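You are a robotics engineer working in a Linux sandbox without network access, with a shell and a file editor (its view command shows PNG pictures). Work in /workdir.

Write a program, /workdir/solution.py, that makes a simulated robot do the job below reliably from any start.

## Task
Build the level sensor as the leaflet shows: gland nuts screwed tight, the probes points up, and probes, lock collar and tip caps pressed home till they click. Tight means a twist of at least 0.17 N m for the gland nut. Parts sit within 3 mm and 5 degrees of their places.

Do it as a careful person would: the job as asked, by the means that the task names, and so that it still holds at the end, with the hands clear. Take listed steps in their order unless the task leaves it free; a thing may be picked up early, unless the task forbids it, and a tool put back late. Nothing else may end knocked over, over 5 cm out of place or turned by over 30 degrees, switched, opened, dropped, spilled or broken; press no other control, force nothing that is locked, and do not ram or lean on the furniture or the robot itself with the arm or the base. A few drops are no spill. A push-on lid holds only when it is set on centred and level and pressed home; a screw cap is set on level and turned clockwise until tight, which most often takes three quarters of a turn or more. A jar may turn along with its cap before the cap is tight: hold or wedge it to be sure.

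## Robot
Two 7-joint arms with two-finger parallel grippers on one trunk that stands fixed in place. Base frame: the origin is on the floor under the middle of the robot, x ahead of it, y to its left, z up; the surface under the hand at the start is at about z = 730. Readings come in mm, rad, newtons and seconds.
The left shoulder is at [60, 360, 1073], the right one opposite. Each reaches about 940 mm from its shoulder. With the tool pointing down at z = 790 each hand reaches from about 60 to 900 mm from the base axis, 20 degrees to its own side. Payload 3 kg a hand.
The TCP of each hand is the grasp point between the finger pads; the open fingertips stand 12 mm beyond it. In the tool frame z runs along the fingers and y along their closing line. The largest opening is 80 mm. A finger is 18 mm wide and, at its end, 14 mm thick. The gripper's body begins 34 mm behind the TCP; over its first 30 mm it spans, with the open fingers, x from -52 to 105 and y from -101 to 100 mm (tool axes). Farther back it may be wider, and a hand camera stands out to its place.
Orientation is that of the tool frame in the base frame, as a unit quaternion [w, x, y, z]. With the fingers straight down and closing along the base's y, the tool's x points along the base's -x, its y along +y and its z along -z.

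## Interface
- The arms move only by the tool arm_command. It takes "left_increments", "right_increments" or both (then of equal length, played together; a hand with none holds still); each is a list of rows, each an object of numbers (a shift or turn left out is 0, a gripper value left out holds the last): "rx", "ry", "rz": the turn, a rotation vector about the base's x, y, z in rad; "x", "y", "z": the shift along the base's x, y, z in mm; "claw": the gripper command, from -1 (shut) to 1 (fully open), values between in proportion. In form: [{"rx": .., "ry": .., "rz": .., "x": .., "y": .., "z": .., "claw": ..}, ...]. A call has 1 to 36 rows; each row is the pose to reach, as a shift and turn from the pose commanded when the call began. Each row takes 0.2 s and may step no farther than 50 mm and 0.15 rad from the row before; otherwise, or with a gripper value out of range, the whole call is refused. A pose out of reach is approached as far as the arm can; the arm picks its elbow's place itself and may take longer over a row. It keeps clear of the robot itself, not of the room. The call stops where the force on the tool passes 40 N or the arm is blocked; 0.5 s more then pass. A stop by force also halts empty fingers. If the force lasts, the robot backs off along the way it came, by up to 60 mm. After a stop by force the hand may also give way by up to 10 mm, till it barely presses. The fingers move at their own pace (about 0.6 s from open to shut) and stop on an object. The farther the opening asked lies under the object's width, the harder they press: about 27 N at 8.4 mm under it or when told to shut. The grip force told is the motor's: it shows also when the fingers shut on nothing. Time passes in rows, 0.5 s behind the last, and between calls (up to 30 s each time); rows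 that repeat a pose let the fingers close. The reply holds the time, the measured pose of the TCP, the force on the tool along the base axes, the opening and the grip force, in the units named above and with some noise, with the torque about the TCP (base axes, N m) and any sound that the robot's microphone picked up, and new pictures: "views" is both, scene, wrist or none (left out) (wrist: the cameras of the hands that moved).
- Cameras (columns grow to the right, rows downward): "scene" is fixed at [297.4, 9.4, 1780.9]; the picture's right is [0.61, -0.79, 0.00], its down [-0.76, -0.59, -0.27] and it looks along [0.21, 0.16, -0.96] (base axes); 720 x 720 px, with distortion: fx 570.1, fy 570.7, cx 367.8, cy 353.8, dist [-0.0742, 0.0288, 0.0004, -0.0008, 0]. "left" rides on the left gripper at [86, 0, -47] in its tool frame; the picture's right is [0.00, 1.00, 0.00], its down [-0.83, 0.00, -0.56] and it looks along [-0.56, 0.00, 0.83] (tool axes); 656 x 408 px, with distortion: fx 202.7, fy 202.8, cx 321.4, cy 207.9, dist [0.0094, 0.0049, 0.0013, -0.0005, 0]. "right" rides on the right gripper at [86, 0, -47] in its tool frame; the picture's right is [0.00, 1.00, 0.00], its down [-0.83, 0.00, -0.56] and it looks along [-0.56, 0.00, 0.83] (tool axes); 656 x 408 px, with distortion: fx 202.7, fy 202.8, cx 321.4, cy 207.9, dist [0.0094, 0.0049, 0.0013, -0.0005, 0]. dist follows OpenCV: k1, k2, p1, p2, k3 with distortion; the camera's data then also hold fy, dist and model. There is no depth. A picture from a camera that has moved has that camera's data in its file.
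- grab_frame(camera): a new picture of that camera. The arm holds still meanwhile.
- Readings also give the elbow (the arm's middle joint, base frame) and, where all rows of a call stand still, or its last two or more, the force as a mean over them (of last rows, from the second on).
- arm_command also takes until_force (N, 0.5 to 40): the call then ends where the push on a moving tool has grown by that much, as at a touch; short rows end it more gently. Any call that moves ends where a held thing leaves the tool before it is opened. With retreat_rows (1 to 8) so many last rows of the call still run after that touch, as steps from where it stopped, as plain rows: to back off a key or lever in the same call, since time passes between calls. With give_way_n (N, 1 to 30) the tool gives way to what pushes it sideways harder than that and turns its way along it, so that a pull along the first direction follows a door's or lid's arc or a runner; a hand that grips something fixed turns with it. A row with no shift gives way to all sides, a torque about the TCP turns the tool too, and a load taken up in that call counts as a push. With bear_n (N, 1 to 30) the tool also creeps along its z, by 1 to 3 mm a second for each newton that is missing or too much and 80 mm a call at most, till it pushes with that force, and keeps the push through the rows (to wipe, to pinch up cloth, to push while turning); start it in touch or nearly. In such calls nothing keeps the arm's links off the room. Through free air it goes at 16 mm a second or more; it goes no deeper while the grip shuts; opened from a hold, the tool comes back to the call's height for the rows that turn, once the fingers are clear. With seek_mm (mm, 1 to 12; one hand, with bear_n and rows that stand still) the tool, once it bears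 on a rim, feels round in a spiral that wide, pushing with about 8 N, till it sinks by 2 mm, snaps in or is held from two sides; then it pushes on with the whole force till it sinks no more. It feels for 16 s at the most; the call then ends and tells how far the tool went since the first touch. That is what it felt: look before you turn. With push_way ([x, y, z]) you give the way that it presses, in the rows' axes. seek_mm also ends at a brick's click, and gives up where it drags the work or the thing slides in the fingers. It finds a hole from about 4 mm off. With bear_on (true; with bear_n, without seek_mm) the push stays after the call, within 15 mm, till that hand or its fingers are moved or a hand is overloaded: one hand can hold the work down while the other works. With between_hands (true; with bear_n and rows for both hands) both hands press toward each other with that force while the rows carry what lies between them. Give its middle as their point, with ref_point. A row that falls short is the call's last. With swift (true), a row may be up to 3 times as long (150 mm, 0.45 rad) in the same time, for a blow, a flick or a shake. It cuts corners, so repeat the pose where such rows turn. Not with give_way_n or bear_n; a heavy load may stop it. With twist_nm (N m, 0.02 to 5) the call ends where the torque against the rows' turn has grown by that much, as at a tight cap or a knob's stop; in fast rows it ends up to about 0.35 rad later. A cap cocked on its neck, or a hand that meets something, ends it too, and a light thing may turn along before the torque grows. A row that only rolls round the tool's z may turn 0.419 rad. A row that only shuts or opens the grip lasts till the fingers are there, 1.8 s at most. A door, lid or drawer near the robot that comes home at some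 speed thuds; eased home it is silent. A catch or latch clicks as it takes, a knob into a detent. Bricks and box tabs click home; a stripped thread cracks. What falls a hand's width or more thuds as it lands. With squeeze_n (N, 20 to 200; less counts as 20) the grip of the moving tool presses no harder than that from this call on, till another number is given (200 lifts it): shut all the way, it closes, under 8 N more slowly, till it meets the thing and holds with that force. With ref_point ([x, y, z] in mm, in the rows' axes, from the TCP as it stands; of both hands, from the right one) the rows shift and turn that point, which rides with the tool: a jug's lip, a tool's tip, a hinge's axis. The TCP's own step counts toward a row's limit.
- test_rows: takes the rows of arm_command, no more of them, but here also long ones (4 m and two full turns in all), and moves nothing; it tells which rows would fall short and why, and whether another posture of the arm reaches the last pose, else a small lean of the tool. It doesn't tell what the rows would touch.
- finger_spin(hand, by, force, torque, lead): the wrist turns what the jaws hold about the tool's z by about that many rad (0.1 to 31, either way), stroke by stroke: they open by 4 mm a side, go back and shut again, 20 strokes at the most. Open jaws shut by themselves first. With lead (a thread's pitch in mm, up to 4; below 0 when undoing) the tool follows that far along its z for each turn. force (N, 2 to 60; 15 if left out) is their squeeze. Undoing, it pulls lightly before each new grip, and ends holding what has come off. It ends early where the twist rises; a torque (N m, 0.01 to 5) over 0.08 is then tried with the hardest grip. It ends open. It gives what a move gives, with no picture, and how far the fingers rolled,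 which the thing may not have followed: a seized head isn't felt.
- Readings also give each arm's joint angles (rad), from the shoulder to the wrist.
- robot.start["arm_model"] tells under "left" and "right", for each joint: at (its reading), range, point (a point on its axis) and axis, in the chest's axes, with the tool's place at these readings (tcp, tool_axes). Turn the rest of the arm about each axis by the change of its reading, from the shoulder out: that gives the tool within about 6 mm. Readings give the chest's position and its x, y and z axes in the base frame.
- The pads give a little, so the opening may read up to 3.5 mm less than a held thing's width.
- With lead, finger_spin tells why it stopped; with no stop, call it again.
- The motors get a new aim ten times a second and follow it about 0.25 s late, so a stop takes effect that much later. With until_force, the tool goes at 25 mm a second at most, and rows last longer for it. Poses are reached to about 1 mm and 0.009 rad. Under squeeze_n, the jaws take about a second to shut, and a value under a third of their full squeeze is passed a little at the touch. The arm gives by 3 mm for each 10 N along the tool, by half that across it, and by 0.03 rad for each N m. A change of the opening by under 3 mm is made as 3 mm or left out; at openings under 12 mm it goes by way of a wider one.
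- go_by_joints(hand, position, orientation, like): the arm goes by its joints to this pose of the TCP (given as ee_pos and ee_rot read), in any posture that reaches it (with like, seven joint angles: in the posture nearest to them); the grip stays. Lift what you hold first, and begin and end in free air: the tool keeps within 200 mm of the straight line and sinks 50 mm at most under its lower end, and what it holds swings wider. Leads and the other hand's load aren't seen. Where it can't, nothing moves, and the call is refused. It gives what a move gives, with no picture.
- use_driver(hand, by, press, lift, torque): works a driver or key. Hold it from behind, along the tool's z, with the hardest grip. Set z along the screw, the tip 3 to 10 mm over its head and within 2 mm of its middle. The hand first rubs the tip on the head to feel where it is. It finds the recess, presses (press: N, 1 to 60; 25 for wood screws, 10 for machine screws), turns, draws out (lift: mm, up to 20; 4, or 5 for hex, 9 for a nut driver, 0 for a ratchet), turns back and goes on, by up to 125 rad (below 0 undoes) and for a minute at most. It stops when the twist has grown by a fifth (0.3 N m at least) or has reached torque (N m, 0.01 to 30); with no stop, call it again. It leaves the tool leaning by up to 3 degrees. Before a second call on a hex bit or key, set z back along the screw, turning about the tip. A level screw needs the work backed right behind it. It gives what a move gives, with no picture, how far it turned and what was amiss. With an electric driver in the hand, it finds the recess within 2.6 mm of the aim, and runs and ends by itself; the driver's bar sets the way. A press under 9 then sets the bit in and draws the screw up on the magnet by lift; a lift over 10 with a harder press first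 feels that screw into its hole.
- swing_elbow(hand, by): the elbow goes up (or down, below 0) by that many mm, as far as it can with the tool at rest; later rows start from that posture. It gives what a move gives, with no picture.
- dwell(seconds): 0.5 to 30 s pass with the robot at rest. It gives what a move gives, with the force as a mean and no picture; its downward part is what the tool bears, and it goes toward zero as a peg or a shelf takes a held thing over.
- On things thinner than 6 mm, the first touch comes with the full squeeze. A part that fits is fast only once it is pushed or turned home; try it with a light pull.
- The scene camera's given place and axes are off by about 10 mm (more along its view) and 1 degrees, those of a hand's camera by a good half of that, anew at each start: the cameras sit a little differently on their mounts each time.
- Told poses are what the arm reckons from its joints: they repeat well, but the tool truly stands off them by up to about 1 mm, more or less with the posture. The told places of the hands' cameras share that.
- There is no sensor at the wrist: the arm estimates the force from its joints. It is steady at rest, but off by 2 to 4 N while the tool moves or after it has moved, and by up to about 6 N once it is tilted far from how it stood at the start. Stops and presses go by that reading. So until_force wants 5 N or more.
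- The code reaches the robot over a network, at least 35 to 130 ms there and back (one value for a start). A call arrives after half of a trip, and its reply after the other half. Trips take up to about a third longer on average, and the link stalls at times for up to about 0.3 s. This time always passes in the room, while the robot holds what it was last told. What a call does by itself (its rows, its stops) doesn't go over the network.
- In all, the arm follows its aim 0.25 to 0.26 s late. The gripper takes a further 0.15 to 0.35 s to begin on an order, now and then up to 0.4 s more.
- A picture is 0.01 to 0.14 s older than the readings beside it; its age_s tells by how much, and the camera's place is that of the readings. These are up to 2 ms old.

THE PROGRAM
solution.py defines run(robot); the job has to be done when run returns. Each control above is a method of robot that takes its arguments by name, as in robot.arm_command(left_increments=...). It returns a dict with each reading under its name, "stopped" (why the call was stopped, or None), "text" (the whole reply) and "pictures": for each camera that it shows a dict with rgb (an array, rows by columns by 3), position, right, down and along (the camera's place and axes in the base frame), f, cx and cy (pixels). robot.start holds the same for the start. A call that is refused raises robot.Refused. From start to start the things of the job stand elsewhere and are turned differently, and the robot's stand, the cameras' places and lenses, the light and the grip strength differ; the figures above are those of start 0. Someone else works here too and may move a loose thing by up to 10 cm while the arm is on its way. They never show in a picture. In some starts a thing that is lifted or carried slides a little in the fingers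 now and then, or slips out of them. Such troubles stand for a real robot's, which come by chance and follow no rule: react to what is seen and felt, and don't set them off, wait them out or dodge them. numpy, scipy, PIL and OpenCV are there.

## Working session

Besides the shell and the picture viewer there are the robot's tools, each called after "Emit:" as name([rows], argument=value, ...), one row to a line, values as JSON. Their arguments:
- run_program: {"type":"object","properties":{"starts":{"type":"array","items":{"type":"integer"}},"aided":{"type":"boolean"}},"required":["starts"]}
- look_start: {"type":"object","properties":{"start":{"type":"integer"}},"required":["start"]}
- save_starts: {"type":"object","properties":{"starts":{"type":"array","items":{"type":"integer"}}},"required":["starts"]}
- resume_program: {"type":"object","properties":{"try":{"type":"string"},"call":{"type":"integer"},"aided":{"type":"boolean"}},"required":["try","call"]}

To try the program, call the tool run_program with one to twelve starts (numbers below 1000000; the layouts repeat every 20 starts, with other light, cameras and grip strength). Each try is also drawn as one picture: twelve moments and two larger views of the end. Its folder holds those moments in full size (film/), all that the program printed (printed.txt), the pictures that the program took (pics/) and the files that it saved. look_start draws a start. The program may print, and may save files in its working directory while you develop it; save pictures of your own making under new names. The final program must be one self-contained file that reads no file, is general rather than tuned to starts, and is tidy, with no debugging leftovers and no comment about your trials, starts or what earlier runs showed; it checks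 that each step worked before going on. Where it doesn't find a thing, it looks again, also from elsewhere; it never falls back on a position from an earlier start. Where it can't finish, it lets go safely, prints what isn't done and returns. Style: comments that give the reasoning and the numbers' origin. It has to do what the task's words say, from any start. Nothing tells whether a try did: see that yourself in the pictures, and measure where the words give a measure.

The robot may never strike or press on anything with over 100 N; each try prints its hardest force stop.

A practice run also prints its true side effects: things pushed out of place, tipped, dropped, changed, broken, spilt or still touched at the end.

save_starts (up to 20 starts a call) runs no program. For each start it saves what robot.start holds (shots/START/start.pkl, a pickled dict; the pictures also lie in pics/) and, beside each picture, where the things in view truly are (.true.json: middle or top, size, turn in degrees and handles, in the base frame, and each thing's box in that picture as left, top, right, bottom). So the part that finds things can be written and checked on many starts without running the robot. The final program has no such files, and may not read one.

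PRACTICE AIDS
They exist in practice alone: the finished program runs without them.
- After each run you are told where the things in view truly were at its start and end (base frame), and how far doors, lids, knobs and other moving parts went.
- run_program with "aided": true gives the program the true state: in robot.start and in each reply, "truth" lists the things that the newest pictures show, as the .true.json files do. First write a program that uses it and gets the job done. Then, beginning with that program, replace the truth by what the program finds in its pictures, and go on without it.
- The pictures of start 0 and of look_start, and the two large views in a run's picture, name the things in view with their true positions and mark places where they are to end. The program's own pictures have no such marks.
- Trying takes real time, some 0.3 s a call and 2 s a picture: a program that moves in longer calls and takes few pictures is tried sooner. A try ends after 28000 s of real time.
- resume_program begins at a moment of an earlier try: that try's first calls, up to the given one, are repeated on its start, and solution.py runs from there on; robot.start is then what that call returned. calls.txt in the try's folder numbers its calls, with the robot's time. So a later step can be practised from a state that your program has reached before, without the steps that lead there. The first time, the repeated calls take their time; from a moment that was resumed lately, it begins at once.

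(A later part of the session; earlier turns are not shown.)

```bash
cd /workdir && cat src/50_hand.py
```

```text
# ---------------------------------------------------------------------------
# The hands.
# ---------------------------------------------------------------------------

class Mishap(Exception):
    """Something went wrong that another go may put right."""

    weight = 1   # how many goes it counts for


class NoWay(Mishap):
    """None of the ways to do something is clear and in reach."""


class NotFound(Mishap):
    """A thing is nowhere on the table."""

    weight = 6


class Link:
    """The robot, its newest readings, and how often a click fit was heard to take or to come loose."""

    def __init__(self, robot):
        self.robot, self.reading, self.snaps, self.pops = robot, robot.start, 0, 0

    def call(self, control, **arguments):
        try:
            self.reading = getattr(self.robot, control)(**arguments)
        except self.robot.Refused as refusal:
            raise Mishap(f'the robot refused a move: {refusal}') from None
        heard = str(self.reading.get('heard', ''))
        self.snaps, self.pops = self.snaps + heard.count('snap'), self.pops + heard.count('pop')
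        return self.reading['stopped']


# One way to do something: the stance to go to, one that has to be in reach from
# there, the opening to arrive with and the width that the fingers will shut on.
Choice = namedtuple('Choice', 'cost stance then gap width', defaults=(None, None, None))


class Hand:
    WIDE = 80.
    SPAN = 712.   # from the shoulder to the wrist; the stretched arm makes 719

    def __init__(self, link, scene, side):
        self.link, self.scene, self.side = link, scene, side
        self.leftward = 1 if side == 'left' else -1
        self.shoulder = np.array(link.reading['chest position']) + (60, 360 * self.leftward, 0)
        self.rest = np.array([330., 90 + 470 * self.leftward, 1100.])   # out of the other hand's way
        self.easy_joints = list(link.reading[side + '_joint angles'])
        self.lens = Lens(link.reading['pictures'][side])
        self.margin = 30.   # until the camera is calibrated, things may stand 15 mm off
        self.load = self.grip = self.load_width = None   # the part in the fingers and its pose in tool axes
        self.offers = 0                                  # how often it has been brought to its seat in this grip

    @property
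    def tool(self):
        w, *xyz = self.link.reading[self.side + '_ee_rot']
        return pose_of(self.link.reading[self.side + '_ee_pos'], Rotation.from_quat([*xyz, w]).as_matrix())

    @property
    def gap(self):
        return self.link.reading[self.side + '_finger_gap']

    @property
    def push(self):
        return self.link.reading[self.side + '_ft_force'][2]

    @property
    def stance(self):
        return self.wound(Stance.of(self.tool))

    @property
    def load_points(self):
        return carry(self.grip, self.load.shape.skin) if self.load else ()

    def twist(self, stance):
        """How far the last joint is from the middle of its range, which runs 164 degrees each way."""
        return wrap(stance.yaw - bearing(stance.place - self.shoulder) + 45 * self.leftward)

    def wound(self, stance):
        """The same pose, with the whole turns of its yaw as the wrist has them."""
        return stance._replace(yaw=bearing(stance.place - self.shoulder) - 45 * self.leftward + self.twist(stance))

    def posture(self, stance):
        """With the elbow up: the wrist's place from the shoulder, the axis that it rolls about and the one that it
        bends about. It is 207 mm behind the TCP and 88 mm aside; upper arm and forearm are 327 and 393 mm long."""
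        along = stance.pose[:3, 2]
        behind = stance.place - 207 * along - self.shoulder
        aside = outward = unit(behind - (behind @ along) * along)
        for _ in range(2):
            wrist = behind - 88 * aside
            span = np.linalg.norm(wrist)
            dip = np.arccos(wrist[2] / span) + np.arccos(np.clip((span ** 2 + 393 ** 2 - 327 ** 2) / 786 / span, -1, 1))
            forearm = frame(yaw=bearing(wrist), tilt=np.degrees(dip) + 12)[:3, 2]   # the elbow is set off by 12 degrees
            aside = unit(forearm - (forearm @ along) * along) * np.sign(forearm @ outward)
        return wrist, forearm, np.cross(aside, along)

    def forearm_points(self, stance):
        """The wrist is a drum 110 mm thick; the forearm comes to it on the side toward the other arm."""
        wrist, forearm, hinge = self.posture(stance)
        axes = np.array([forearm, np.cross(hinge, forearm), -self.leftward * hinge])
        return self.shoulder + wrist + FOREARM @ axes

    def strain(self, stance):
        """A cost for stances near the limits of the arm or the room."""
        wrist, forearm, _ = self.posture(stance)
        pose, span, twist = stance.pose, np.linalg.norm(wrist), abs(self.twist(stance))
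        if not 200 < span < self.SPAN or twist > 150 or not self.scene.within_room(carry(pose, HAND_CORNERS)):
            return np.inf
        # The wrist bends only one way from straight: down and toward the robot.
        bend = np.cross(forearm, pose[:3, 2]) @ heading(bearing(wrist) + 90)
        return (0.5 * max(span - self.SPAN + 25, 0) + 0.02 * twist + 0.2 * max(twist - 120, 0)
                + 100 * max(0.1 - bend, 0))

    def rows(self, path):
        start, last, rows = self.tool, np.zeros(3), []
        for stance in path:
            turn = Rotation.from_matrix(stance.pose[:3, :3] @ start[:3, :3].T).as_rotvec()
            if np.linalg.norm(turn - last) > np.pi:   # past half a turn, the vector would jump
                turn *= 1 - 2 * np.pi / np.linalg.norm(turn)
            last = turn
            rows.append(dict(zip(('x', 'y', 'z', 'rx', 'ry', 'rz'), [*(stance.place - start[:3, 3]), *turn])))
        return rows

    def send(self, rows, **options):
        """Play rows. With until_force, tells whether they ended at a touch; any other stop is a mishap."""
        rows = [{name: float(value) for name, value in row.items()} for row in rows]
        stopped = self.link.call('arm_command', **{self.side + '_increments': rows}, **options)
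        upset = stopped and 'until_force' not in options
        if self.load:
            self.load.pose = self.tool @ self.grip
            if upset:
                self.link.call('dwell', seconds=1.5)   # for the fingers to close, if they are empty
            if not self.shut_on(self.load_width):
                lost, self.load = self.load, None
                self.scene.lose(lost)
                raise Mishap(f'the {lost.shape.name} slipped out of the fingers')
        if upset:
            raise Mishap(f'the {self.side} arm was stopped: {stopped}')
        return bool(stopped)

    def shut_on(self, width):
        return abs(self.gap + 0.5 - width) < 2   # the pads give by about 0.5 mm

    def open(self, gap):
        if abs(self.gap - gap) > 1.5:
            self.send([{'claw': min(gap, self.WIDE) / 40 - 1}])

    def take(self, part, width):
        self.send([{'claw': -1}])
        if not self.shut_on(width):
            found = self.gap
            self.open(max(found, width) + 8)
            raise Mishap(f'the fingers shut to {found:.1f} mm, which is not the {part.shape.name}')
        grip = inverse(self.tool) @ part.pose
        if part.shape is not HEAD and abs(grip[1, 2]) < 0.5:   # flat pads centre a thing and turn it parallel
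            grip = frame((grip[0, 3], 0, grip[2, 3]), tilt=np.degrees(np.arctan2(grip[0, 2], grip[2, 2])))
        self.load, self.grip, self.load_width, self.offers = part, grip, width, 0
        part.pose = self.tool @ grip

    def regrip(self, pose):
        """Take note that the load sits otherwise in the fingers."""
        self.load.pose, self.grip = pose, inverse(self.tool) @ pose

    def release(self):
        self.load = None
        self.open(self.load_width + 9)

    def follow(self, *stances, pace=40.):
        """Go through these stances, `pace` mm to a row; tells whether the arm got there."""
        path = path_through([self.stance, *map(self.wound, stances)], pace, 7)
        for first in range(0, len(path), 35):
            stretch = path[first:first + 35]
            rows = self.rows(stretch)
            self.send(rows + rows[-1:])
            short = inverse(self.tool) @ stretch[-1].pose
            if np.linalg.norm(short[:3, 3]) > 8 or Rotation.from_matrix(short[:3, :3]).magnitude() > 0.06:
                return False
        return True

    def move(self, stance, pace):
        if not self.follow(stance, pace=pace):
            raise NoWay(f'the {self.side} arm fell short')

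    def settle(self, miss):
        """Shift till miss() is nought. The arm falls short of a small step, so it may take some goes."""
        for _ in range(3):
            if np.linalg.norm(miss()) > 0.3:
                self.send([dict(zip('xyz', miss()))] * 2)

    def rise(self, by):
        if by > 0.1:
            self.send([{'z': z} for z in spread(0, by, 15)[1:]])

    def lower(self, by, force, pace=4.):
        """Go straight down till the push has grown by `force`; tells whether it did."""
        return by > 0.1 and self.send([{'z': -z} for z in spread(0, by, max(pace, by / 35))[1:]], until_force=force)

    def route(self, goal, gap, room):
        """The way across from over the start to over the goal, no higher than the things on it call for.
        A load is kept low, so that it hasn't far to fall, but over any small part that may have strayed."""
        start, goal = self.stance, self.wound(goal)
        inner = [start, goal]
        if abs(goal.yaw - start.yaw) > 20:   # a hand that leans far can't swing round, nor one near a wall
            inner = [end._replace(lean=np.clip(end.lean, -35, 35)) for end in inner]
            if not all(self.scene.within_room(carry(step.pose, HAND_CORNERS)) for step in path_through(inner, 30, 10)):
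                inner = [end._replace(place=np.r_[np.clip(end.place[:2], *self.scene.table + ((0, 220), (-220, -220))),
                                                  end.place[2]]) for end in inner]
        corners = [end.raised(-end.place[2]) for end in (start, *inner, goal)]
        steps, load = [corners[0], *path_through(corners, 12, 4)], self.load_points
        over = 18 if self.load else 8   # a load may slide down by 9 mm
        needs = np.array([room.lift(step, [gap], load) + over for step in steps])
        needs[0] = room.lift(steps[0], [self.gap, (self.gap + gap) / 2, gap], load) + over
        ends = np.maximum([start.place[2], goal.place[2]], needs[[0, -1]])
        if self.load:
            needs[[0, -1]] = ends
            needs = np.maximum(needs, [TABLE + 32 - carry(step.pose, load)[:, 2].min() for step in steps])
            away = np.abs(np.subtract.outer(*[np.arange(len(steps))] * 2))
            heights = (needs - 18 * np.maximum(away - 2, 0)).max(1)   # it climbs steeply, and is up two steps early
        else:
            heights = np.linspace(*np.maximum(ends, needs.max()), len(steps))
        return [step.raised(height) for step, height in zip(steps, heights)]

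    def reaches(self, way, ends):
        path = [way[0], *path_through(way, 90, 20)[-33:], *map(self.wound, ends)]
        rows = [{name: float(value) for name, value in row.items()} for row in self.rows(path)]
        return 'fall short' not in self.link.robot.test_rows(**{self.side + '_increments': rows})['text']

    def travel(self, choices, untangled=False):
        """Go by the cheapest of the choices that the arm can follow through, and return it."""
        room, failed = Clearance(self.scene, self.margin, [self.load], self), []
        for choice in sorted((each for each in choices if each.cost < np.inf), key=lambda each: each.cost):
            goal, gap = choice.stance, choice.gap or self.gap
            if len(failed) > 20 or any(np.abs(goal.pose - other.pose)[:3, :3].max() < 0.1
                                       and apart(goal.place, other.place) < 30 for other in failed):
                continue
            way = self.route(goal, gap, room)
            if self.reaches(way, [goal, choice.then or goal]):
                self.rise(way[0].place[2] - self.stance.place[2])
                self.open(gap)
                if self.follow(*way[1:], pace=25 if self.load else 40):
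                    self.raise_elbow(30 if room.lift(goal, [gap]) > 0 else 160)
                    # The way down is so slow that a hit would stay under 100 N.
                    if way[-1].place[2] < goal.place[2] + 0.5 or self.follow(goal, pace=14):
                        return choice
            failed.append(goal)
        if failed and not untangled:
            self.untangle()
            return self.travel(choices, untangled=True)
        raise NoWay(f'the {self.side} arm found no way to where it has to go')

    def raise_elbow(self, allowed):
        """Left to itself the elbow drifts sideways, where the wall and the tall parts are."""
        aside = heading(bearing(carry(self.tool, (0, 0, -207)) - self.shoulder) + 90)
        if abs((self.link.reading[self.side + '_elbow'] - self.shoulder) @ aside) > allowed:
            with suppress(Mishap):
                self.link.call('swing_elbow', hand=self.side, by=250)

    def untangle(self):
        """Get back to a posture like the first. The move may sag by 50 mm, and the leaflet is 265 mm high."""
        height = TABLE + 340 + (self.load.shape.size if self.load else 0) / 2
        self.rise(height - self.stance.place[2])
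        if self.stance.place[2] > height - 20:
            self.link.call('go_by_joints', hand=self.side, position=[*map(float, self.rest[:2]), float(height + 30)],
                           orientation=[0, 0, 1, 0], like=self.easy_joints)

    def park(self):
        if apart(self.stance.place, self.rest) > 20:
            self.travel([Choice(abs(yaw), Stance(self.rest, yaw)) for yaw in (0, -45, 45)])

    def look(self):
        picture = self.link.robot.grab_frame(camera=self.side)['pictures'][self.side]
        return View(picture, self.lens, self.tool, self.gap)

    def look_round(self, target, count, rise=25., without=(), best_slant=30.):
        """Pictures of a place from different sides, as near as the surroundings allow. `rise` is the
        least height of the TCP over it. A slant of 30 degrees shows top and side, in the picture's middle."""
        gap, load = self.gap if self.load else self.WIDE, self.load_points
        room = Clearance(self.scene, self.margin, [self.load], self)
        blocking, choices = self.scene.relief(2, [self.load, *without]), []
        for yaw, ahead in itertools.product(range(0, 360, 15), (130, 70, 25, -20, -70)):
            stance = Stance(target + heading(yaw) * ahead + UP * rise, yaw)
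            stance = self.wound(stance.raised(max(room.lift(stance, [gap], load) + 9, 0)))
            sight = carry(stance.pose, (86, 0, -47)) - target
            slant = np.degrees(np.arctan2(86 - ahead, sight[2]))
            hidden = slant < -3 or blocking.depth_of(target + np.linspace(0.15, 1, 60)[:, None] * sight) > 0
            cost = 0.3 * np.linalg.norm(sight) + abs(slant - best_slant) + 80 * hidden + self.strain(stance)
            choices.append(Choice(cost, stance, gap=gap))

        views, yaws = [], []
        for _ in range(count):
            def further_cost(yaw):
                alike = sum(max(75 - abs(wrap(yaw - used)), 0) for used in yaws)
                return 1.5 * alike + 0.1 * abs(yaw - self.stance.yaw)
            chosen = self.travel([each._replace(cost=each.cost + further_cost(each.stance.yaw)) for each in choices])
            yaws.append(chosen.stance.yaw)
            views.append(self.look())
        return views
```

```bash
cd /workdir && cat src/60_survey.py src/65_work.py src/68_holds.py
```

```text
# ---------------------------------------------------------------------------
# Taking stock: cameras, boards, leaflet and loose parts.
# ---------------------------------------------------------------------------

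def balance_white(view):
    """Set the camera's gains by the green of the table."""
    chart = Chart((600, 200), 200, 8)
    pixels = view.project(np.dstack([chart.xy, np.full(chart.xy.shape[:2], TABLE)]))
    colours = np.stack([sample(view.raw[..., i], pixels) for i in range(3)], -1)[sample(view.clear_of(), pixels) > 0]
    green = colours[colours[:, 1] > colours[:, ::2].max(1)]
    if len(green) < 100:
        raise Mishap('the table is not in sight')
    view.lens.gain = TABLE_RGB / np.median(green, 0)
    view.balance()


def find_boards(views):
    """The board of the probes, on the left, and that of the sleeves."""
    chart, masks = Chart((600, 200), 750, 5), [view.clear_of() for view in views]
    layer = chart.of('wood', TABLE + BOARD_HEIGHT, views, masks) - chart.of('table', TABLE, views, masks)
    found = chart.peaks(lambda yaw: chart.patch(layer, yaw, 260, 250, 20), np.arange(-32, 33, 4), 250, 2)
    if found[1][0] < 0.6:   # a board on the bare table would score 2
        raise Mishap('the two boards are not in sight')
    return [Part(shape, frame((*place, TABLE), yaw))
            for shape, (_, place, yaw) in zip((ROD_BOARD, SLEEVE_BOARD), sorted(found, key=lambda peak: -peak[1][1]))]


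def find_leaflet(scene, views):
    """At each height the sheet is a white line, further back the higher it is; under and over it there is none."""
    chart, masks = Chart((750, 250), 450, 8), [view.clear_of() for view in views]
    layers = {z: chart.of('white', TABLE + z, views, masks, unseen=0.4) for z in (-15, 15, 70, 130, 190, 248, 280)}

    def score(yaw):
        total = 0
        for z, layer in layers.items():
            back = z * np.tan(np.radians(LEAFLET_LEAN))
            line = chart.cover(layer, yaw, 8, 420, back)
            beyond_ends = 8 * chart.cover(layer, yaw, 8, 480, back) - 7 * line
            total = total + (line - beyond_ends if 0 < z < LEAFLET.height else -line)
        return total

    _, place, yaw = chart.peaks(score, np.arange(-45, 46, 3), 100)[0]
    fit = scene.fit(Part(LEAFLET, frame((*place, TABLE), yaw)), views, (15, 15, 0, 0, 0, 4), masks,
                    reaches=(10, 6, 4, 3, 3))
    if fit.score < 0.25:
        raise Mishap('the leaflet is not in sight')
    return fit.part


def calibrate(plank, views):
    """Find the camera's true mount and the board's true place at once: only the right mount puts the
    board in the same place from all sides, and the pads where they are. Returns the board's pose."""
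    def placed(x):
        return plank.pose @ frame(x[6:9], x[9])

    def outlines(x, view):
        pads = [block((-9, 9), side * (view.gap / 2 + np.array([0.1, 9.2])), (-5.5, 9.3)) for side in (-1, 1)]
        return ([(view.project(carry(placed(x), plank.shape.solids[0][0]), x[:6]), 'wood')]
                + [(view.project(carry(view.tool, pad), x[:6]), 'black') for pad in pads])

    x, on_edges = adjust(outlines, (6, 6, 9, 0.8, 0.8, 0.8, 12, 12, 1, 3), views,
                         [view.clear_of(fingers=False) for view in views], reaches=(24, 14, 8, 4, 2, 2))
    if on_edges < 0.55:
        raise Mishap(f'the outline of the {plank.shape.name} does not fit')
    views[0].lens.mount = x[:6]
    return plank.pose @ frame((x[6], x[7], 0), x[9])


def with_gland_ahead(head, views):
    """The head's body is the same both ways round; the black cable gland tells its ends apart."""
    ways = [head.pose, head.pose @ frame(yaw=180)]
    blackness = []
    for pose in ways:
        body, gland = Part(HEAD, pose).solids[:2]
        seen = [np.zeros(0)]
        for view in views:
            zone = np.zeros(view.light.shape, np.uint8)
            view.paint(zone, gland, 1)
            seen.append(view.look('black')[zone * view.clear_of([body]) > 0])
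        seen = np.concatenate(seen)
        blackness.append(seen.mean() if len(seen) > 40 else 0.2)
    if abs(blackness[0] - blackness[1]) < 0.13:
        raise Mishap('the cable gland is not in sight')
    return ways[np.argmax(blackness)]


class Tabletop:
    """Where the bare table is, for finding room to put things."""

    def __init__(self, scene, views, head):
        self.scene, self.chart = scene, Chart((600, 250), 800, 5)
        self.cells = np.dstack([self.chart.xy, np.zeros(self.chart.xy.shape[:2])])
        solids = scene.solids()
        green = self.chart.of('table', TABLE, views, [view.clear_of(solids) for view in views]) > 0.5
        inner = self.chart.xy[cv2.erode(np.uint8(green), np.ones((5, 5))) > 0]   # 10 mm in, and free of specks
        self.corners = np.percentile(inner, (0.3, 99.7), 0) + ((-10,), (10,))
        under_things = Relief([solid for part in scene.parts if part.shape.small or part is head
                               for solid in part.solids], 25).at(self.cells) > TABLE
        self.bare = cv2.morphologyEx(np.uint8(green | under_things), cv2.MORPH_CLOSE, np.ones((3, 3))) > 0

    def room(self, without):
        """For each cell, how far it is to the end of the bare table, and to anything that stands up."""
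        top = self.scene.relief(3, without).at(self.cells)
        return [self.chart.step * cv2.distanceTransform(np.uint8(free), cv2.DIST_L2, 5)
                for free in (self.bare & (top <= TABLE), top <= TABLE + BOARD_HEIGHT)]

    def distance(self, place):
        return np.linalg.norm(self.chart.xy - place[:2], axis=2)

    def least_along(self, layer, yaw, length):
        """The least value of the layer along a line through each cell."""
        half = length / 2 / self.chart.step
        line = np.zeros((2 * int(half) + 3,) * 2, np.uint8)
        ends = [tuple(int(round(int(half) + 1 + side * half * value)) for value in heading(yaw)[1::-1])
                for side in (-1, 1)]
        return cv2.erode(layer, cv2.line(line, *ends, 1))


class Crew:
    """Both hands with their cameras. It finds things, and keeps the scene up to date."""

    def __init__(self, robot):
        self.link, self.scene = Link(robot), Scene()
        self.hands = self.left, self.right = [Hand(self.link, self.scene, side) for side in ('left', 'right')]
        self.hand = self.left   # only one hand is over the table at a time
        self.tabletop = None
        self.measured = None    # the part last examined, while no hand has gone for it
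        self.overlooks = 0

    def turn_to(self, hand):
        self.hand = hand
        (self.right if hand is self.left else self.left).park()
        return hand

    def hand_for(self, place):
        """The nearer hand; the right one takes a wider share, as the boards stand left of the middle."""
        return self.right if apart(place, self.right.shoulder) < apart(place, self.left.shoulder) + 90 else self.left

    @property
    def elsewhere(self):
        """A shift that makes each new search look from other places."""
        return 50 * heading(100 * self.overlooks) * (self.overlooks > 1)

    def overlook(self):
        """A picture from each hand, high over its half of the table."""
        self.overlooks, views = self.overlooks + 1, []
        for hand, y in sorted(zip(self.hands, (420, -130)), key=lambda pair: pair[0] is not self.hand):
            hand.travel([Choice(0, Stance(self.elsewhere + (400, y, 1110), 0), gap=Hand.WIDE)])
            views.append(hand.look())
        return views

    def survey(self):
        """Calibrate the cameras and take stock. Returns the sensor head."""
        scene = self.scene
        scene.boards, scene.parts, scene.astray = [], [], []
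        overviews = self.overlook()
        for view in overviews:
            balance_white(view)
        scene.boards = find_boards(overviews)
        scene.parts = [find_leaflet(scene, overviews)]

        views = overviews[:]
        for hand, plank in zip((self.right, self.left), scene.boards[::-1]):
            scene.parts += scene.slots(plank)
            close = self.turn_to(hand).look_round(plank.middle, 4, 160 + 15 * self.overlooks, scene.parts + [plank])
            scene.move_board(plank, calibrate(plank, close))
            hand.margin = 12.
            views += close
            for shape, count in ((NUT, 3), (COLLAR, 1), (CAP, 3)) if plank.shape is SLEEVE_BOARD else ():
                found = scene.discover(shape, plank.middle, 240, close, count)
                scene.parts += found
                scene.astray += [Part(shape, plank.pose) for _ in range(count - len(found))]
        scene.parts[0] = find_leaflet(scene, overviews)
        for head in scene.discover(HEAD, (scene.boards[0].middle + scene.boards[1].middle) / 2, 400, views, 1):
            scene.parts.append(head)
            self.tabletop = Tabletop(scene, views, head)
            scene.table = self.tabletop.corners
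            return head
        raise Mishap('the sensor head is not in sight')

    def check_boards(self):
        """The boards are loose, too."""
        views = self.overlook()
        for plank, rough in zip(self.scene.boards, find_boards(views)):
            fit = self.scene.fit(rough, views, (8, 8, 0, 0, 0, 3), [view.clear_of() for view in views],
                                 reaches=(8, 4, 2, 2))
            if fit.score > SEEN and np.abs(fit.part.solids[0] - plank.solids[0]).max() > 5:
                self.scene.move_board(plank, fit.part.pose)

    def search(self, part, everywhere):
        """Look for a part that has gone astray round the place where it was last, and then, if
        asked, all over the table. Tells whether it was found."""
        scene, shape, last = self.scene, part.shape, part.pose
        self.check_boards()
        (front, right), (_, left) = scene.table
        grid = itertools.product((front + 120, front + 360), spread(right + 130, left - 130, 250))
        further = sorted(grid, key=lambda place: apart(place, part.middle)) if everywhere else []
        for place in [part.middle[:2], *further]:
            place = np.array([*place, TABLE + 10]) + self.elsewhere * everywhere
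            try:
                views = self.turn_to(self.hand_for(place)).look_round(place, 4, 140 + shape.size / 2, best_slant=18)
            except NoWay:
                continue
            for found in scene.discover(shape, place, 160 + shape.size / 2, views, 2):
                scene.regain(part, found.pose)
                if self.examine(part):
                    return True
                part.pose = last
        part.sought = True
        return False

    def examine(self, part):
        """Measure from close by how a part lies. Tells whether it is there; if not, it counts as astray."""
        shape, scene, hand = part.shape, self.scene, self.turn_to(self.hand_for(part.middle))
        top = part.middle + UP * part.stands_tall * (shape.height / 2 - 40)
        extent = np.ptp(part.solids[0][:, :2], axis=0).max()
        views = hand.look_round(top, 3 if shape.round else 2, 25 + 30 * part.stands_tall + extent / 3, [part])
        guesses = [part] + sum(scene.spots(shape, part.middle, 30, views, 1, [part]) if shape.small else [], [])
        fit = scene.best(guesses, views, [part])
        moved = apart(fit.part.middle, part.middle)
        there = fit.score > SEEN * (0.75 if moved < 2 else 1) and moved < 35
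        if there and shape is PROBE and not fit.part.stands_tall:
            part.pose = fit.part.pose
            for z in (0, PROBE.height):
                views += hand.look_round(carry(part.pose, UP * z), 2, 35, [part])
            fit = by_its_ends(part, views, scene.masks(part, views, [part]))
            there = fit.score > SEEN
        if not there:
            scene.lose(part)
            return False
        part.pose, self.measured = fit.part.pose, part
        return True


# ---------------------------------------------------------------------------
# The work: the head and all that is threaded onto it.
# ---------------------------------------------------------------------------

class Work:
    def __init__(self, link, scene, head):
        self.link, self.scene, self.head = link, scene, head
        self.built = {}      # seat: part, whether it is home or not
        self.fast = set()    # the seats where the twist has risen or a click has been heard
        self.done = set()
        self.doubted = []    # the click fits to press again, because one of them was heard to come loose
        self.pops = 0        # as many as have been accounted for

    @property
    def parts(self):
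        return [self.head, *self.built.values()]

    @property
    def clicked(self):
        return [seat for seat in SEATS if seat.fastening == 'click' and seat in self.fast]

    @property
    def loose(self):
        return self.link.snaps - self.link.pops < len(self.clicked)

    def next_seat(self):
        if not self.loose:
            self.doubted = []
        elif self.link.pops > self.pops:   # the newest is the likeliest; a cap passes the push on to its probe
            capped = [seat.stud for seat in self.clicked if seat.shape is CAP]
            self.doubted = [seat for seat in self.clicked[::-1] if not (seat.shape is PROBE and seat.stud in capped)]
        self.pops = self.link.pops
        return next(iter(self.doubted + [seat for seat in SEATS if seat not in self.done]), None)

    def move(self, pose):
        change = pose @ inverse(self.head.pose)
        for part in self.parts:
            part.pose = change @ part.pose

    def track(self, views):
        """Tell whether the head is about where it was. One view is enough for that, but it takes two to measure it."""
        fit = self.scene.fit(self.head, views, (3, 3, 0, 0, 0, 2))
        if fit.score > SEEN and len(views) > 1:
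            self.move(fit.part.pose)
        return fit.score > SEEN * (1 if len(views) > 1 else 0.6)

    def find_again(self, hand):
        """Look for the head after someone has moved it, from so high up that no probe can be met."""
        scene, middle = self.scene, self.head.middle
        views = hand.look_round(middle, 4, 260, self.parts, best_slant=25)
        spots = scene.spots(HEAD, middle, 160, views, 2, self.parts)
        fits = [scene.best(guesses, views, self.parts) for guesses in spots]
        found, score = max(fits, key=lambda fit: fit.score, default=(None, 0))
        if score > 0.25:   # the plate hides much of it
            yaw = bearing(self.head.pose[:, 0])
            self.move(frame((*found.foot[:2], TABLE), yaw + wrap(bearing(found.pose[:, 0]) - yaw, 180)))
        raise Mishap('the sensor head was not where it had been')

    def mouth(self, seat):
        """The pose of a part as its foot meets the work."""
        return self.head.pose @ frame((seat.stud * PITCH, 0, seat.mouth))

    def home(self, seat):
        return self.head.pose @ frame((seat.stud * PITCH, 0, seat.foot))

    def is_in(self, part, seat):
        """Whether a part has gone a good way into its seat."""
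        return (apart(part.foot, self.mouth(seat)[:3, 3]) < 5 and tilt_of(part.pose) < 12
                and -4 < part.foot[2] - TABLE - seat.foot < 0.75 * (seat.mouth - seat.foot))

    def is_home(self, part, seat):
        fast = seat.fastening == 'lay' or seat in self.fast and seat not in self.doubted
        return fast and part.foot[2] - TABLE - seat.foot < 2.5 and tilt_of(part.pose) < 4

    def found_in(self, seat, views):
        """The part that the pictures show in a seat, home or not."""
        scene, mouth, expected = self.scene, self.mouth(seat), self.built.pop(seat, None)
        spare = [part for part in scene.astray + scene.parts if part.shape is seat.shape and part not in self.parts]
        part = expected or min(spare, key=lambda part: apart(part.foot, mouth[:3, 3]))
        if part is not expected and part in scene.parts and apart(part.foot, mouth[:3, 3]) > 20:
            return None
        guesses = [Part(seat.shape, frame(UP * (z - seat.mouth)) @ mouth)
                   for z in spread(seat.foot, (seat.foot + 3 * seat.mouth) / 4, 8)[:5]]
        masks = scene.masks(guesses[0], views, [part])
        fits = [scene.fit(guess, views, (1, 1, 2, 1, 1, 1), masks, reaches=(4, 3, 2, 2)) for guess in guesses]
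        fit = max(fits, key=lambda fit: fit.score + 0.08 * (fit is fits[0]))
        if fit.score > 0.7 * SEEN and self.is_in(fit.part, seat):
            scene.regain(part, fit.part.pose)
            self.built[seat] = part
            return part
        if expected in scene.parts:
            scene.lose(expected)
        return None


# ---------------------------------------------------------------------------
# Ways to hold a part.
# ---------------------------------------------------------------------------

# `width` is what the pads shut on, `span` what they have to get round, and `touch`
# a line of points, 1 mm apart, along which they meet the part.
Hold = namedtuple('Hold', 'cost stance width span touch')

PAD_MIDDLE = 4.   # beyond the TCP


def line(start, end):
    return np.linspace(start, end, int(np.linalg.norm(np.subtract(end, start))) + 1)


def pads_at(place, stance):
    return stance._replace(place=place - PAD_MIDDLE * stance.pose[:3, 2])


def holds_on_bar(part):
    shape, level = part.shape, frame(yaw=bearing(part.pose[:, 0]))
    height = min(shape.hold, shape.height)
    touch = carry(part.pose, line((-shape.length / 2, 0, height), (shape.length / 2, 0, height)))
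    slides = [0, -8, 8] + [share * shape.length for share in (-0.4, -0.32, -0.25, 0.25, 0.32, 0.4) if shape is not HEAD]
    for turn, lean, slide in itertools.product((0, 180), (0, -15, 15, -30, 30), slides):
        stance = Stance.of((part.pose if tilt_of(part.pose) > 4 else level) @ frame(yaw=turn, tilt=lean) @ FINGERS_DOWN)
        if abs(stance.roll) < 55:   # fingers that slant need more room to come straight down
            yield Hold(abs(slide) + abs(lean), pads_at(carry(part.pose, (slide, 0, shape.hold)), stance), shape.width,
                       shape.width + 24 * np.tan(np.radians(abs(stance.roll))), touch)


def holds_on_round(part):
    shape, yaw = part.shape, bearing(part.axis)
    touch = carry(part.pose, line((0, 0, 0), UP * shape.waist))
    leans = (0, -12, 12, -20, 24, -30, 36, 48, 62, 76)
    if not 8 < tilt_of(part.pose) < 172:
        ways = [(0, each, 0, 0) for each in range(0, 360, 10)]
    elif shape.small:   # the pads straighten one that they meet askew
        ways = [(1.5 * abs(slide) + abs(skew), yaw + turn + skew, slide, skew) for turn, slide, skew
                in itertools.product((0, 180), (0, -3, 3, -6, 6), (0, -14, 14, -27, 27))]
    else:
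        ways = [(0.1 * abs(slide), yaw + turn, slide, 0) for turn in (0, 180)
                for slide in spread(-shape.height / 2, shape.height / 2, 12)]
    for (cost, each, slide, skew), lean in itertools.product(ways, leans):
        stance = Stance(part.middle, each, lean)
        slide -= (shape.hold - shape.height / 2) * (part.axis @ stance.pose[:3, 2])
        yield Hold(cost + 0.4 * abs(lean), pads_at(part.middle + part.axis * slide, stance), shape.width,
                   shape.width + 0.8 * shape.height * np.sin(np.radians(abs(skew))), touch)

    if shape.small and abs(tilt_of(part.pose) - 90) < 15:   # by its ends, to get it away from what it lies against
        touch = line(part.middle - UP * shape.width / 3, part.middle + UP * shape.width / 3)
        for turn, lean, slide in itertools.product((90, 270), leans[:7], (0, -3, 3, -6, 6)):
            stance = pads_at(part.middle + heading(yaw + turn) * slide, Stance(part.middle, yaw + turn, lean))
            yield Hold(60 + abs(slide) + 0.4 * abs(lean), stance, shape.height, shape.height, touch)


def bite(stance, touch):
    """How many mm of the line lie well inside the pads."""
    x, _, z = carry(inverse(stance.pose), touch).T
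    return ramp(np.minimum(9 - abs(x), 9 - abs(z - 3)), 0, 2.5).sum()


def meets_palm(stance, part):
    x, _, z = carry(inverse(stance.pose) @ part.pose, part.shape.skin).T
    return ((-57 < x) & (x < 110) & (z < -30)).any()


def upright_lean(grip):
    return np.degrees(np.arctan2(grip[0, 2], -grip[2, 2]))


def carrying(grip, pose, yaw):
    """The stance that holds a part with this grip upright at the place of `pose`."""
    stance = Stance(np.zeros(3), yaw, upright_lean(grip))
    return stance.shifted(pose[:3, 3] - stance.pose[:3, :3] @ grip[:3, 3])


def least(choices):
    return min((choice.cost for choice in choices), default=np.inf)
```

```bash
cd /workdir && sed -n 1,270p src/70_job.py
```

```text
# ---------------------------------------------------------------------------
# The job.
# ---------------------------------------------------------------------------

STANDOFF = 22.   # over a grip, for the last look
HOVER = 2.5      # over the mouth of a hole, between tries
PATIENCE = 20    # goes at one step; turning a part over takes some of them


def next_try(misses, reach, doubt):
    """The offset that is likeliest to be within `reach` of a hole which is expected
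    within `doubt` of zero, now that these offsets have missed it."""
    chart = Chart((0, 0), 8, 0.25)
    odds = (1 + ((chart.xy / doubt) ** 2).sum(2) / 4) ** -3.5
    for miss in misses:
        odds *= ramp(np.linalg.norm(chart.xy - miss, axis=2), 0.6 * reach, 1.1 * reach) + 0.05
    return chart.peaks(lambda _: cv2.GaussianBlur(odds, (0, 0), reach / 2 / chart.step), [0], 1)[0][1]


class Job:
    def __init__(self, robot):
        self.crew = Crew(robot)
        self.link, self.scene = self.crew.link, self.crew.scene
        self.work = None
        self.rooms = []     # the clearances round the work, with a tight and a wide margin
        self.fresh = None   # pictures of the work, while nothing has touched it since
        self.goes = 0
        self.snaps = 0      # how many clicks had been heard when this go began
        self.chance = np.random.default_rng(0)

    @property
    def hand(self):
        return self.crew.hand

    def persist(self, step, *arguments):
        """Have goes at a step till it tells that it is done."""
        self.goes = 0
        while self.goes < PATIENCE:
            try:
                if step(*arguments):
                    return True
                self.goes += 1
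            except Mishap as mishap:
                print(f'Trying again: {mishap}.')
                self.goes, self.fresh = self.goes + mishap.weight, None
        return False

    def take_stock(self):
        self.work = Work(self.link, self.scene, self.crew.survey())
        return True

    def tidy_up(self, shape):
        """Put down what is not needed now, and look for what has just gone astray: it may lie in the way."""
        if self.hand.load and self.hand.load.shape is not shape:
            self.set_down()
        for part in self.scene.astray[:]:
            if not part.sought and not self.hand.load:
                self.fresh = None
                self.crew.search(part, everywhere=False)

    def spare(self, shape):
        """The part of this shape to take next: the nearest to the work of those that have given the least trouble."""
        return min((part for part in self.scene.parts if part.shape is shape and part not in self.work.built.values()),
                   key=lambda part: (len(part.failed), apart(part.middle, self.work.head.foot)), default=None)

    def locate(self, shape):
        """A spare part, freshly measured."""
        for part in self.scene.astray:
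            if part.shape is shape:
                if self.crew.search(part, everywhere=True):
                    return part
                raise NotFound(f'a {shape.name} is nowhere to be seen')
        part = self.spare(shape)
        if part is not self.crew.measured and not self.crew.examine(part):
            raise Mishap(f'the {shape.name} is not where it was')
        return part

    def inspect(self):
        """Pictures of the work by the camera of the hand that is going to work on it."""
        if not self.fresh or self.fresh[0].lens is not self.hand.lens:
            work, self.fresh = self.work, None
            top = max(solid[:, 2].max() for part in work.parts for solid in part.solids)
            views = self.hand.look_round(np.array([*work.head.foot[:2], top - 15]), 2, 70, work.parts)
            if not work.track(views):
                work.find_again(self.hand)
            self.fresh = views
        return self.fresh

    # -- Picking up ----------------------------------------------------------

    def plan_grips(self, hand, part, seat=None, without=()):
        """The ways for this hand to take a part, costed along with the way into the seat that each leaves."""
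        shape, choices, put_costs = part.shape, [], {}
        holds = [hold for hold in (holds_on_round if shape.round else holds_on_bar)(part)
                 if bite(hold.stance, hold.touch) > 2 and hand.strain(hold.stance) < np.inf]
        ways = [part, part.end_for_end()] if shape.reversible else [part]
        for penalty, slack, margin in ((0, 6, 4), (12, 4, 2), (30, 2.5, 1)) if holds else ():
            room = Clearance(self.scene, margin, [part, *without], hand)
            for hold in holds:
                gap = min(hold.span + 2 * slack, Hand.WIDE)
                lift = max(room.lift(hold.stance, [hold.width, gap]), 0)
                stance = hold.stance.raised(lift)
                held = bite(stance, hold.touch)
                if held < 2 or meets_palm(stance, part):
                    continue
                cost = hold.cost + penalty + 1.5 * lift + 4 * max(7 - held, 0) + hand.strain(stance)
                if seat:
                    grips = [inverse(stance.pose) @ way.pose for way in ways]
                    key = tuple(np.round([*grips[0][:3, 2] * 10, *grips[0][:3, 3] / 5]))
                    if key not in put_costs:
                        put_costs[key] = min(self.put_cost(hand, part, seat, grip) for grip in grips)
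                    cost += put_costs[key]
                # A thin thing that lies flat is only caught with the fingertips right on the table.
                deeper = 2.5 * (min(shape.width, shape.height) <= 5 and lift > 0.5 and not part.stands_tall)
                choices.append(Choice(cost + self.chance.uniform(0, 1 + 6 * len(part.failed)),
                                      stance.raised(STANDOFF), stance.raised(-deeper), gap, hold.width))
            if least(choices) < penalty + 12:
                break
        return choices

    def put_cost(self, hand, part, seat, grip):
        """What it takes to get a part from this grip into its seat, at worst by way of the table."""
        lean = upright_lean(grip)
        detour = 80 + 20 * part.detours + abs(lean - np.clip(lean, -20, 50))
        return min(least(self.plan_puts(hand, seat, grip, step=30)), detour)

    def fetch(self, part, seat=None):
        """Pick a part up with the hand that has the best way to it; if neither has one, make room."""
        nearer = self.crew.hand_for(part.middle)
        self.rooms = [Clearance(self.scene, margin, [part]) for margin in (1.5, 4)]
        plans, costs = {}, {}
        for hand in sorted(self.crew.hands, key=lambda hand: hand is not nearer):
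            handicap = 30 * part.failed.count(hand) + 40 * (hand is not nearer)
            if handicap < min(costs.values(), default=np.inf):
                plans[hand] = self.plan_grips(hand, part, seat)
                costs[hand] = least(plans[hand]) + handicap
        hand = self.crew.turn_to(min(costs, key=costs.get))
        try:
            if not plans[hand] or len(part.failed) % 5 == 4 and not part.stands_tall:
                self.make_room(part, seat)
            if seat:
                self.inspect()
            self.pick(part, plans[hand])
        except Mishap:
            part.failed.append(hand)
            raise
        if seat and part.shape.reversible:
            hand.regrip(min((part.pose, part.end_for_end().pose),
                            key=lambda pose: self.put_cost(hand, part, seat, inverse(hand.tool) @ pose)))

    def pick(self, part, choices):
        hand, self.crew.measured = self.hand, None
        choice = hand.travel(choices)
        fit = self.scene.fit(part, [hand.look()], (1, 1, 0, 0, 0, 0), reaches=(4, 3, 2))
        if fit.score > 0.25:
            choice = choice._replace(stance=choice.stance.shifted(fit.part.foot - part.foot))
            part.pose = fit.part.pose
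        elif not part.failed:   # if it is found there again, it is only the hand's shadow that hides it
            raise Mishap(f'the {part.shape.name} is no longer where it was')
        hand.settle(lambda: choice.stance.place - hand.stance.place)
        hand.lower(choice.stance.place[2] - choice.then.place[2], force=8)
        if hand.stance.place[2] > choice.stance.place[2] - STANDOFF + 3:
            hand.rise(STANDOFF)
            raise Mishap(f'the fingers met something on their way down to the {part.shape.name}')
        hand.take(part, choice.width)

    def make_room(self, part, seat):
        """Take away the spare part that keeps the hand from this one. If there is none, push this one."""
        others = [other for other in self.scene.parts if other not in (part, *self.work.parts)
                  and other.shape not in (LEAFLET, PROBE) and apart(other.middle, part.middle) < 160]

        def cost_without(gone):
            return min(least(self.plan_grips(self.hand, part, seat, gone)), 1e3)

        if others and cost_without(others) < cost_without([]) - 20:
            other = min(others, key=lambda other: cost_without([other]) + apart(other.middle, part.middle) / 2
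                        - other.shape.height / 4 + 1e3 * len(other.failed))
            if self.crew.examine(other):
                other.failed.append(self.hand)
                self.pick(other, self.plan_grips(self.hand, other))
        elif not part.stands_tall and part not in self.work.built.values():
            self.shove(part)
        raise Mishap(f'the {part.shape.name} was hard to get at')

    def plan_shoves(self, hand, part):
        """The ways to push a part toward the open with the shut fingers; best near its top, so that one
        on its edge falls flat. A long one may also be pushed round by one of its ends."""
        points, things = carry(part.pose, part.shape.skin), self.scene.relief(0.5, [part])
        tabletop, room = self.crew.tabletop, Clearance(self.scene, 2, [part], hand)
        edge, upright = tabletop.room([part])
        openness = 0.3 * np.minimum(upright, 150) + 0.5 * np.minimum(edge, 40)
        lengthwise, pushes = bearing(part.axis if part.shape.round else part.pose[:, 0]), []
        for way, share, depth in itertools.product(lengthwise + np.arange(0, 360, 30), (0, -0.4, 0.4), (7, 14, 26)):
            along, across, height = carry(inverse(frame(part.middle, way)), points).T
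            aside = share * np.ptp(across)
            met = (abs(across - aside) < 7) & (height > height.max() - depth + 2)
            if met.any() and depth < np.ptp(height) + 7:
                tips = carry(frame(part.middle, way), (along[met].min() - 20, aside, height.max() - depth))
                for turn, lean in itertools.product(range(0, 360, 90), (0, -20, 20, -35, 35)):
                    stance = Stance(tips - 12 * Stance(tips, way + turn, lean).pose[:3, 2], way + turn, lean)
                    cost = depth + 30 * abs(share) + 0.2 * abs(lean) + hand.strain(stance) + self.chance.uniform(0, 15)
                    pushes.append((cost, stance, heading(way), share))

        choices = []
        for cost, stance, way, share in sorted(pushes, key=lambda push: push[0]):
            if cost == np.inf or len(choices) > 40:
                break
            # The fingertips have to stay under the part's top. They reach it after some 8 mm.
            spare = points[:, 2].max() - 2.5 - carry(stance.pose, finger_points(0))[:, 2].min()
            lift = 0
            for length in range(0, 60 if share else 130, 8):
                lift, moved = max(lift, room.lift(stance.shifted(length * way), [0])), max(length - 8, 0) * way
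                blocked = (things.at(points + moved) > points[:, 2] + 3).mean() * (1 - 2 * abs(share))
                if lift > spare or blocked > 0.1 or not self.scene.on_table(part.middle + moved + 40 * way):
                    break
                if length >= 32 and length % 16 == 0:
                    end = stance.raised(lift).shifted(length * way)
                    gain = openness.flat[np.argmin(tabletop.distance(part.middle + moved))] + 0.3 * min(length, 60)
                    choices.append(Choice(cost + hand.strain(end) + 300 * blocked - gain,
                                          stance.raised(lift + STANDOFF), end, gap=1))
        return choices

    def shove(self, part):
        plans = {hand: self.plan_shoves(hand, part) for hand in self.crew.hands}
        hand = self.crew.turn_to(min(plans, key=lambda hand: least(plans[hand]) + 30 * part.failed.count(hand)))
        choice, self.crew.measured = hand.travel(plans[hand]), None
        if not hand.lower(STANDOFF, force=8):
            way = choice.then.place - choice.stance.place + UP * STANDOFF
            hand.send([dict(zip('xyz', way * share)) for share in spread(0, 1, 0.04)[1:]], until_force=10)
        hand.rise(part.shape.width + STANDOFF)
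        self.scene.lose(part)

    def regard(self, view):
        """Measure how the load sits in the fingers. One picture tells its distance poorly, so the
        least telling story wins: it is as it was taken, it slid down, or it went any way. Returns its score."""
        hand, part, shape = self.hand, self.hand.load, self.hand.load.shape
        pivot, masks = frame(hand.stance.place, hand.stance.yaw), [view.clear_of()]
        flat = 0 if shape.round else 1
        turn = 0 if shape.small else 0.2 if shape is PROBE else 200 / shape.size   # a small part's lean hardly shows
        steady = self.scene.fit(part, [view], (0.7, 0.5, 0, flat, turn, flat), masks, pivot, (3, 2, 2))
        stories = [(steady.score - 0.05 * shape.small * apart(steady.part.foot, part.foot) ** 2, steady)]
        any_way = 0.08 if hand.offers > 1 or abs(hand.stance.lean) > 45 and not shape.round else 0.3
        for penalty, xs in ((0.06, [0]), (any_way, [-4, 4])) if shape is not PROBE else ():   # its slide is felt
            turns = 3 * turn * (len(xs) > 1 or not shape.round)
            for x, z, angle in itertools.product(xs, (3, -2, -7), {-turns, 0, turns}):
                guess = Part(shape, pivot @ nudge(np.array([x, 0, z, 0, angle, 0])) @ inverse(pivot) @ part.pose)
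                fit = self.scene.fit(guess, [view], (abs(x), 0.5, 4, flat, turns, flat), masks, pivot, (7, 4, 3, 2, 2))
                stories.append((fit.score - penalty, fit))
        fit = max(stories, key=lambda story: story[0])[1]
        hand.regrip(fit.part.pose)
        return fit.score

    # -- Putting down --------------------------------------------------------

    def plan_puts(self, hand, seat, grip, step=15):
        """The stances from which a part in this grip can go into its seat."""
        shape, mouth, lean = seat.shape, self.work.mouth(seat), upright_lean(grip)
        lopsided = not shape.round and abs(grip[0, 3]) > 16   # the plate would droop
        if abs(grip[1, 2]) > 0.5 or lopsided or abs(lean) > (115 if shape.height > 20 else 38):
            return []
        yaws = bearing(mouth[:, 0]) + np.arange(0, 360, step if shape.round else 180)
        gaps = [shape.width, shape.width + 9]
        may_fall = 0 if seat.fastening != 'lay' else 30 if shape.round else 6
        choices = []
        for stance in (carrying(grip, mouth, yaw) for yaw in yaws):
            home = stance.raised(seat.foot - seat.mouth)
            cost = hand.strain(stance.raised(25)) + hand.strain(home) + 0.1 * abs(lean) + 15 * (lean < -45)
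            if cost < np.inf and self.rooms[0].lift(home, gaps) <= may_fall:
                cramped = self.rooms[1].lift(home, gaps) > may_fall
                across = abs(np.cos(np.radians(stance.yaw - bearing(mouth[:, 0]))))   # the row hides itself lengthwise
```

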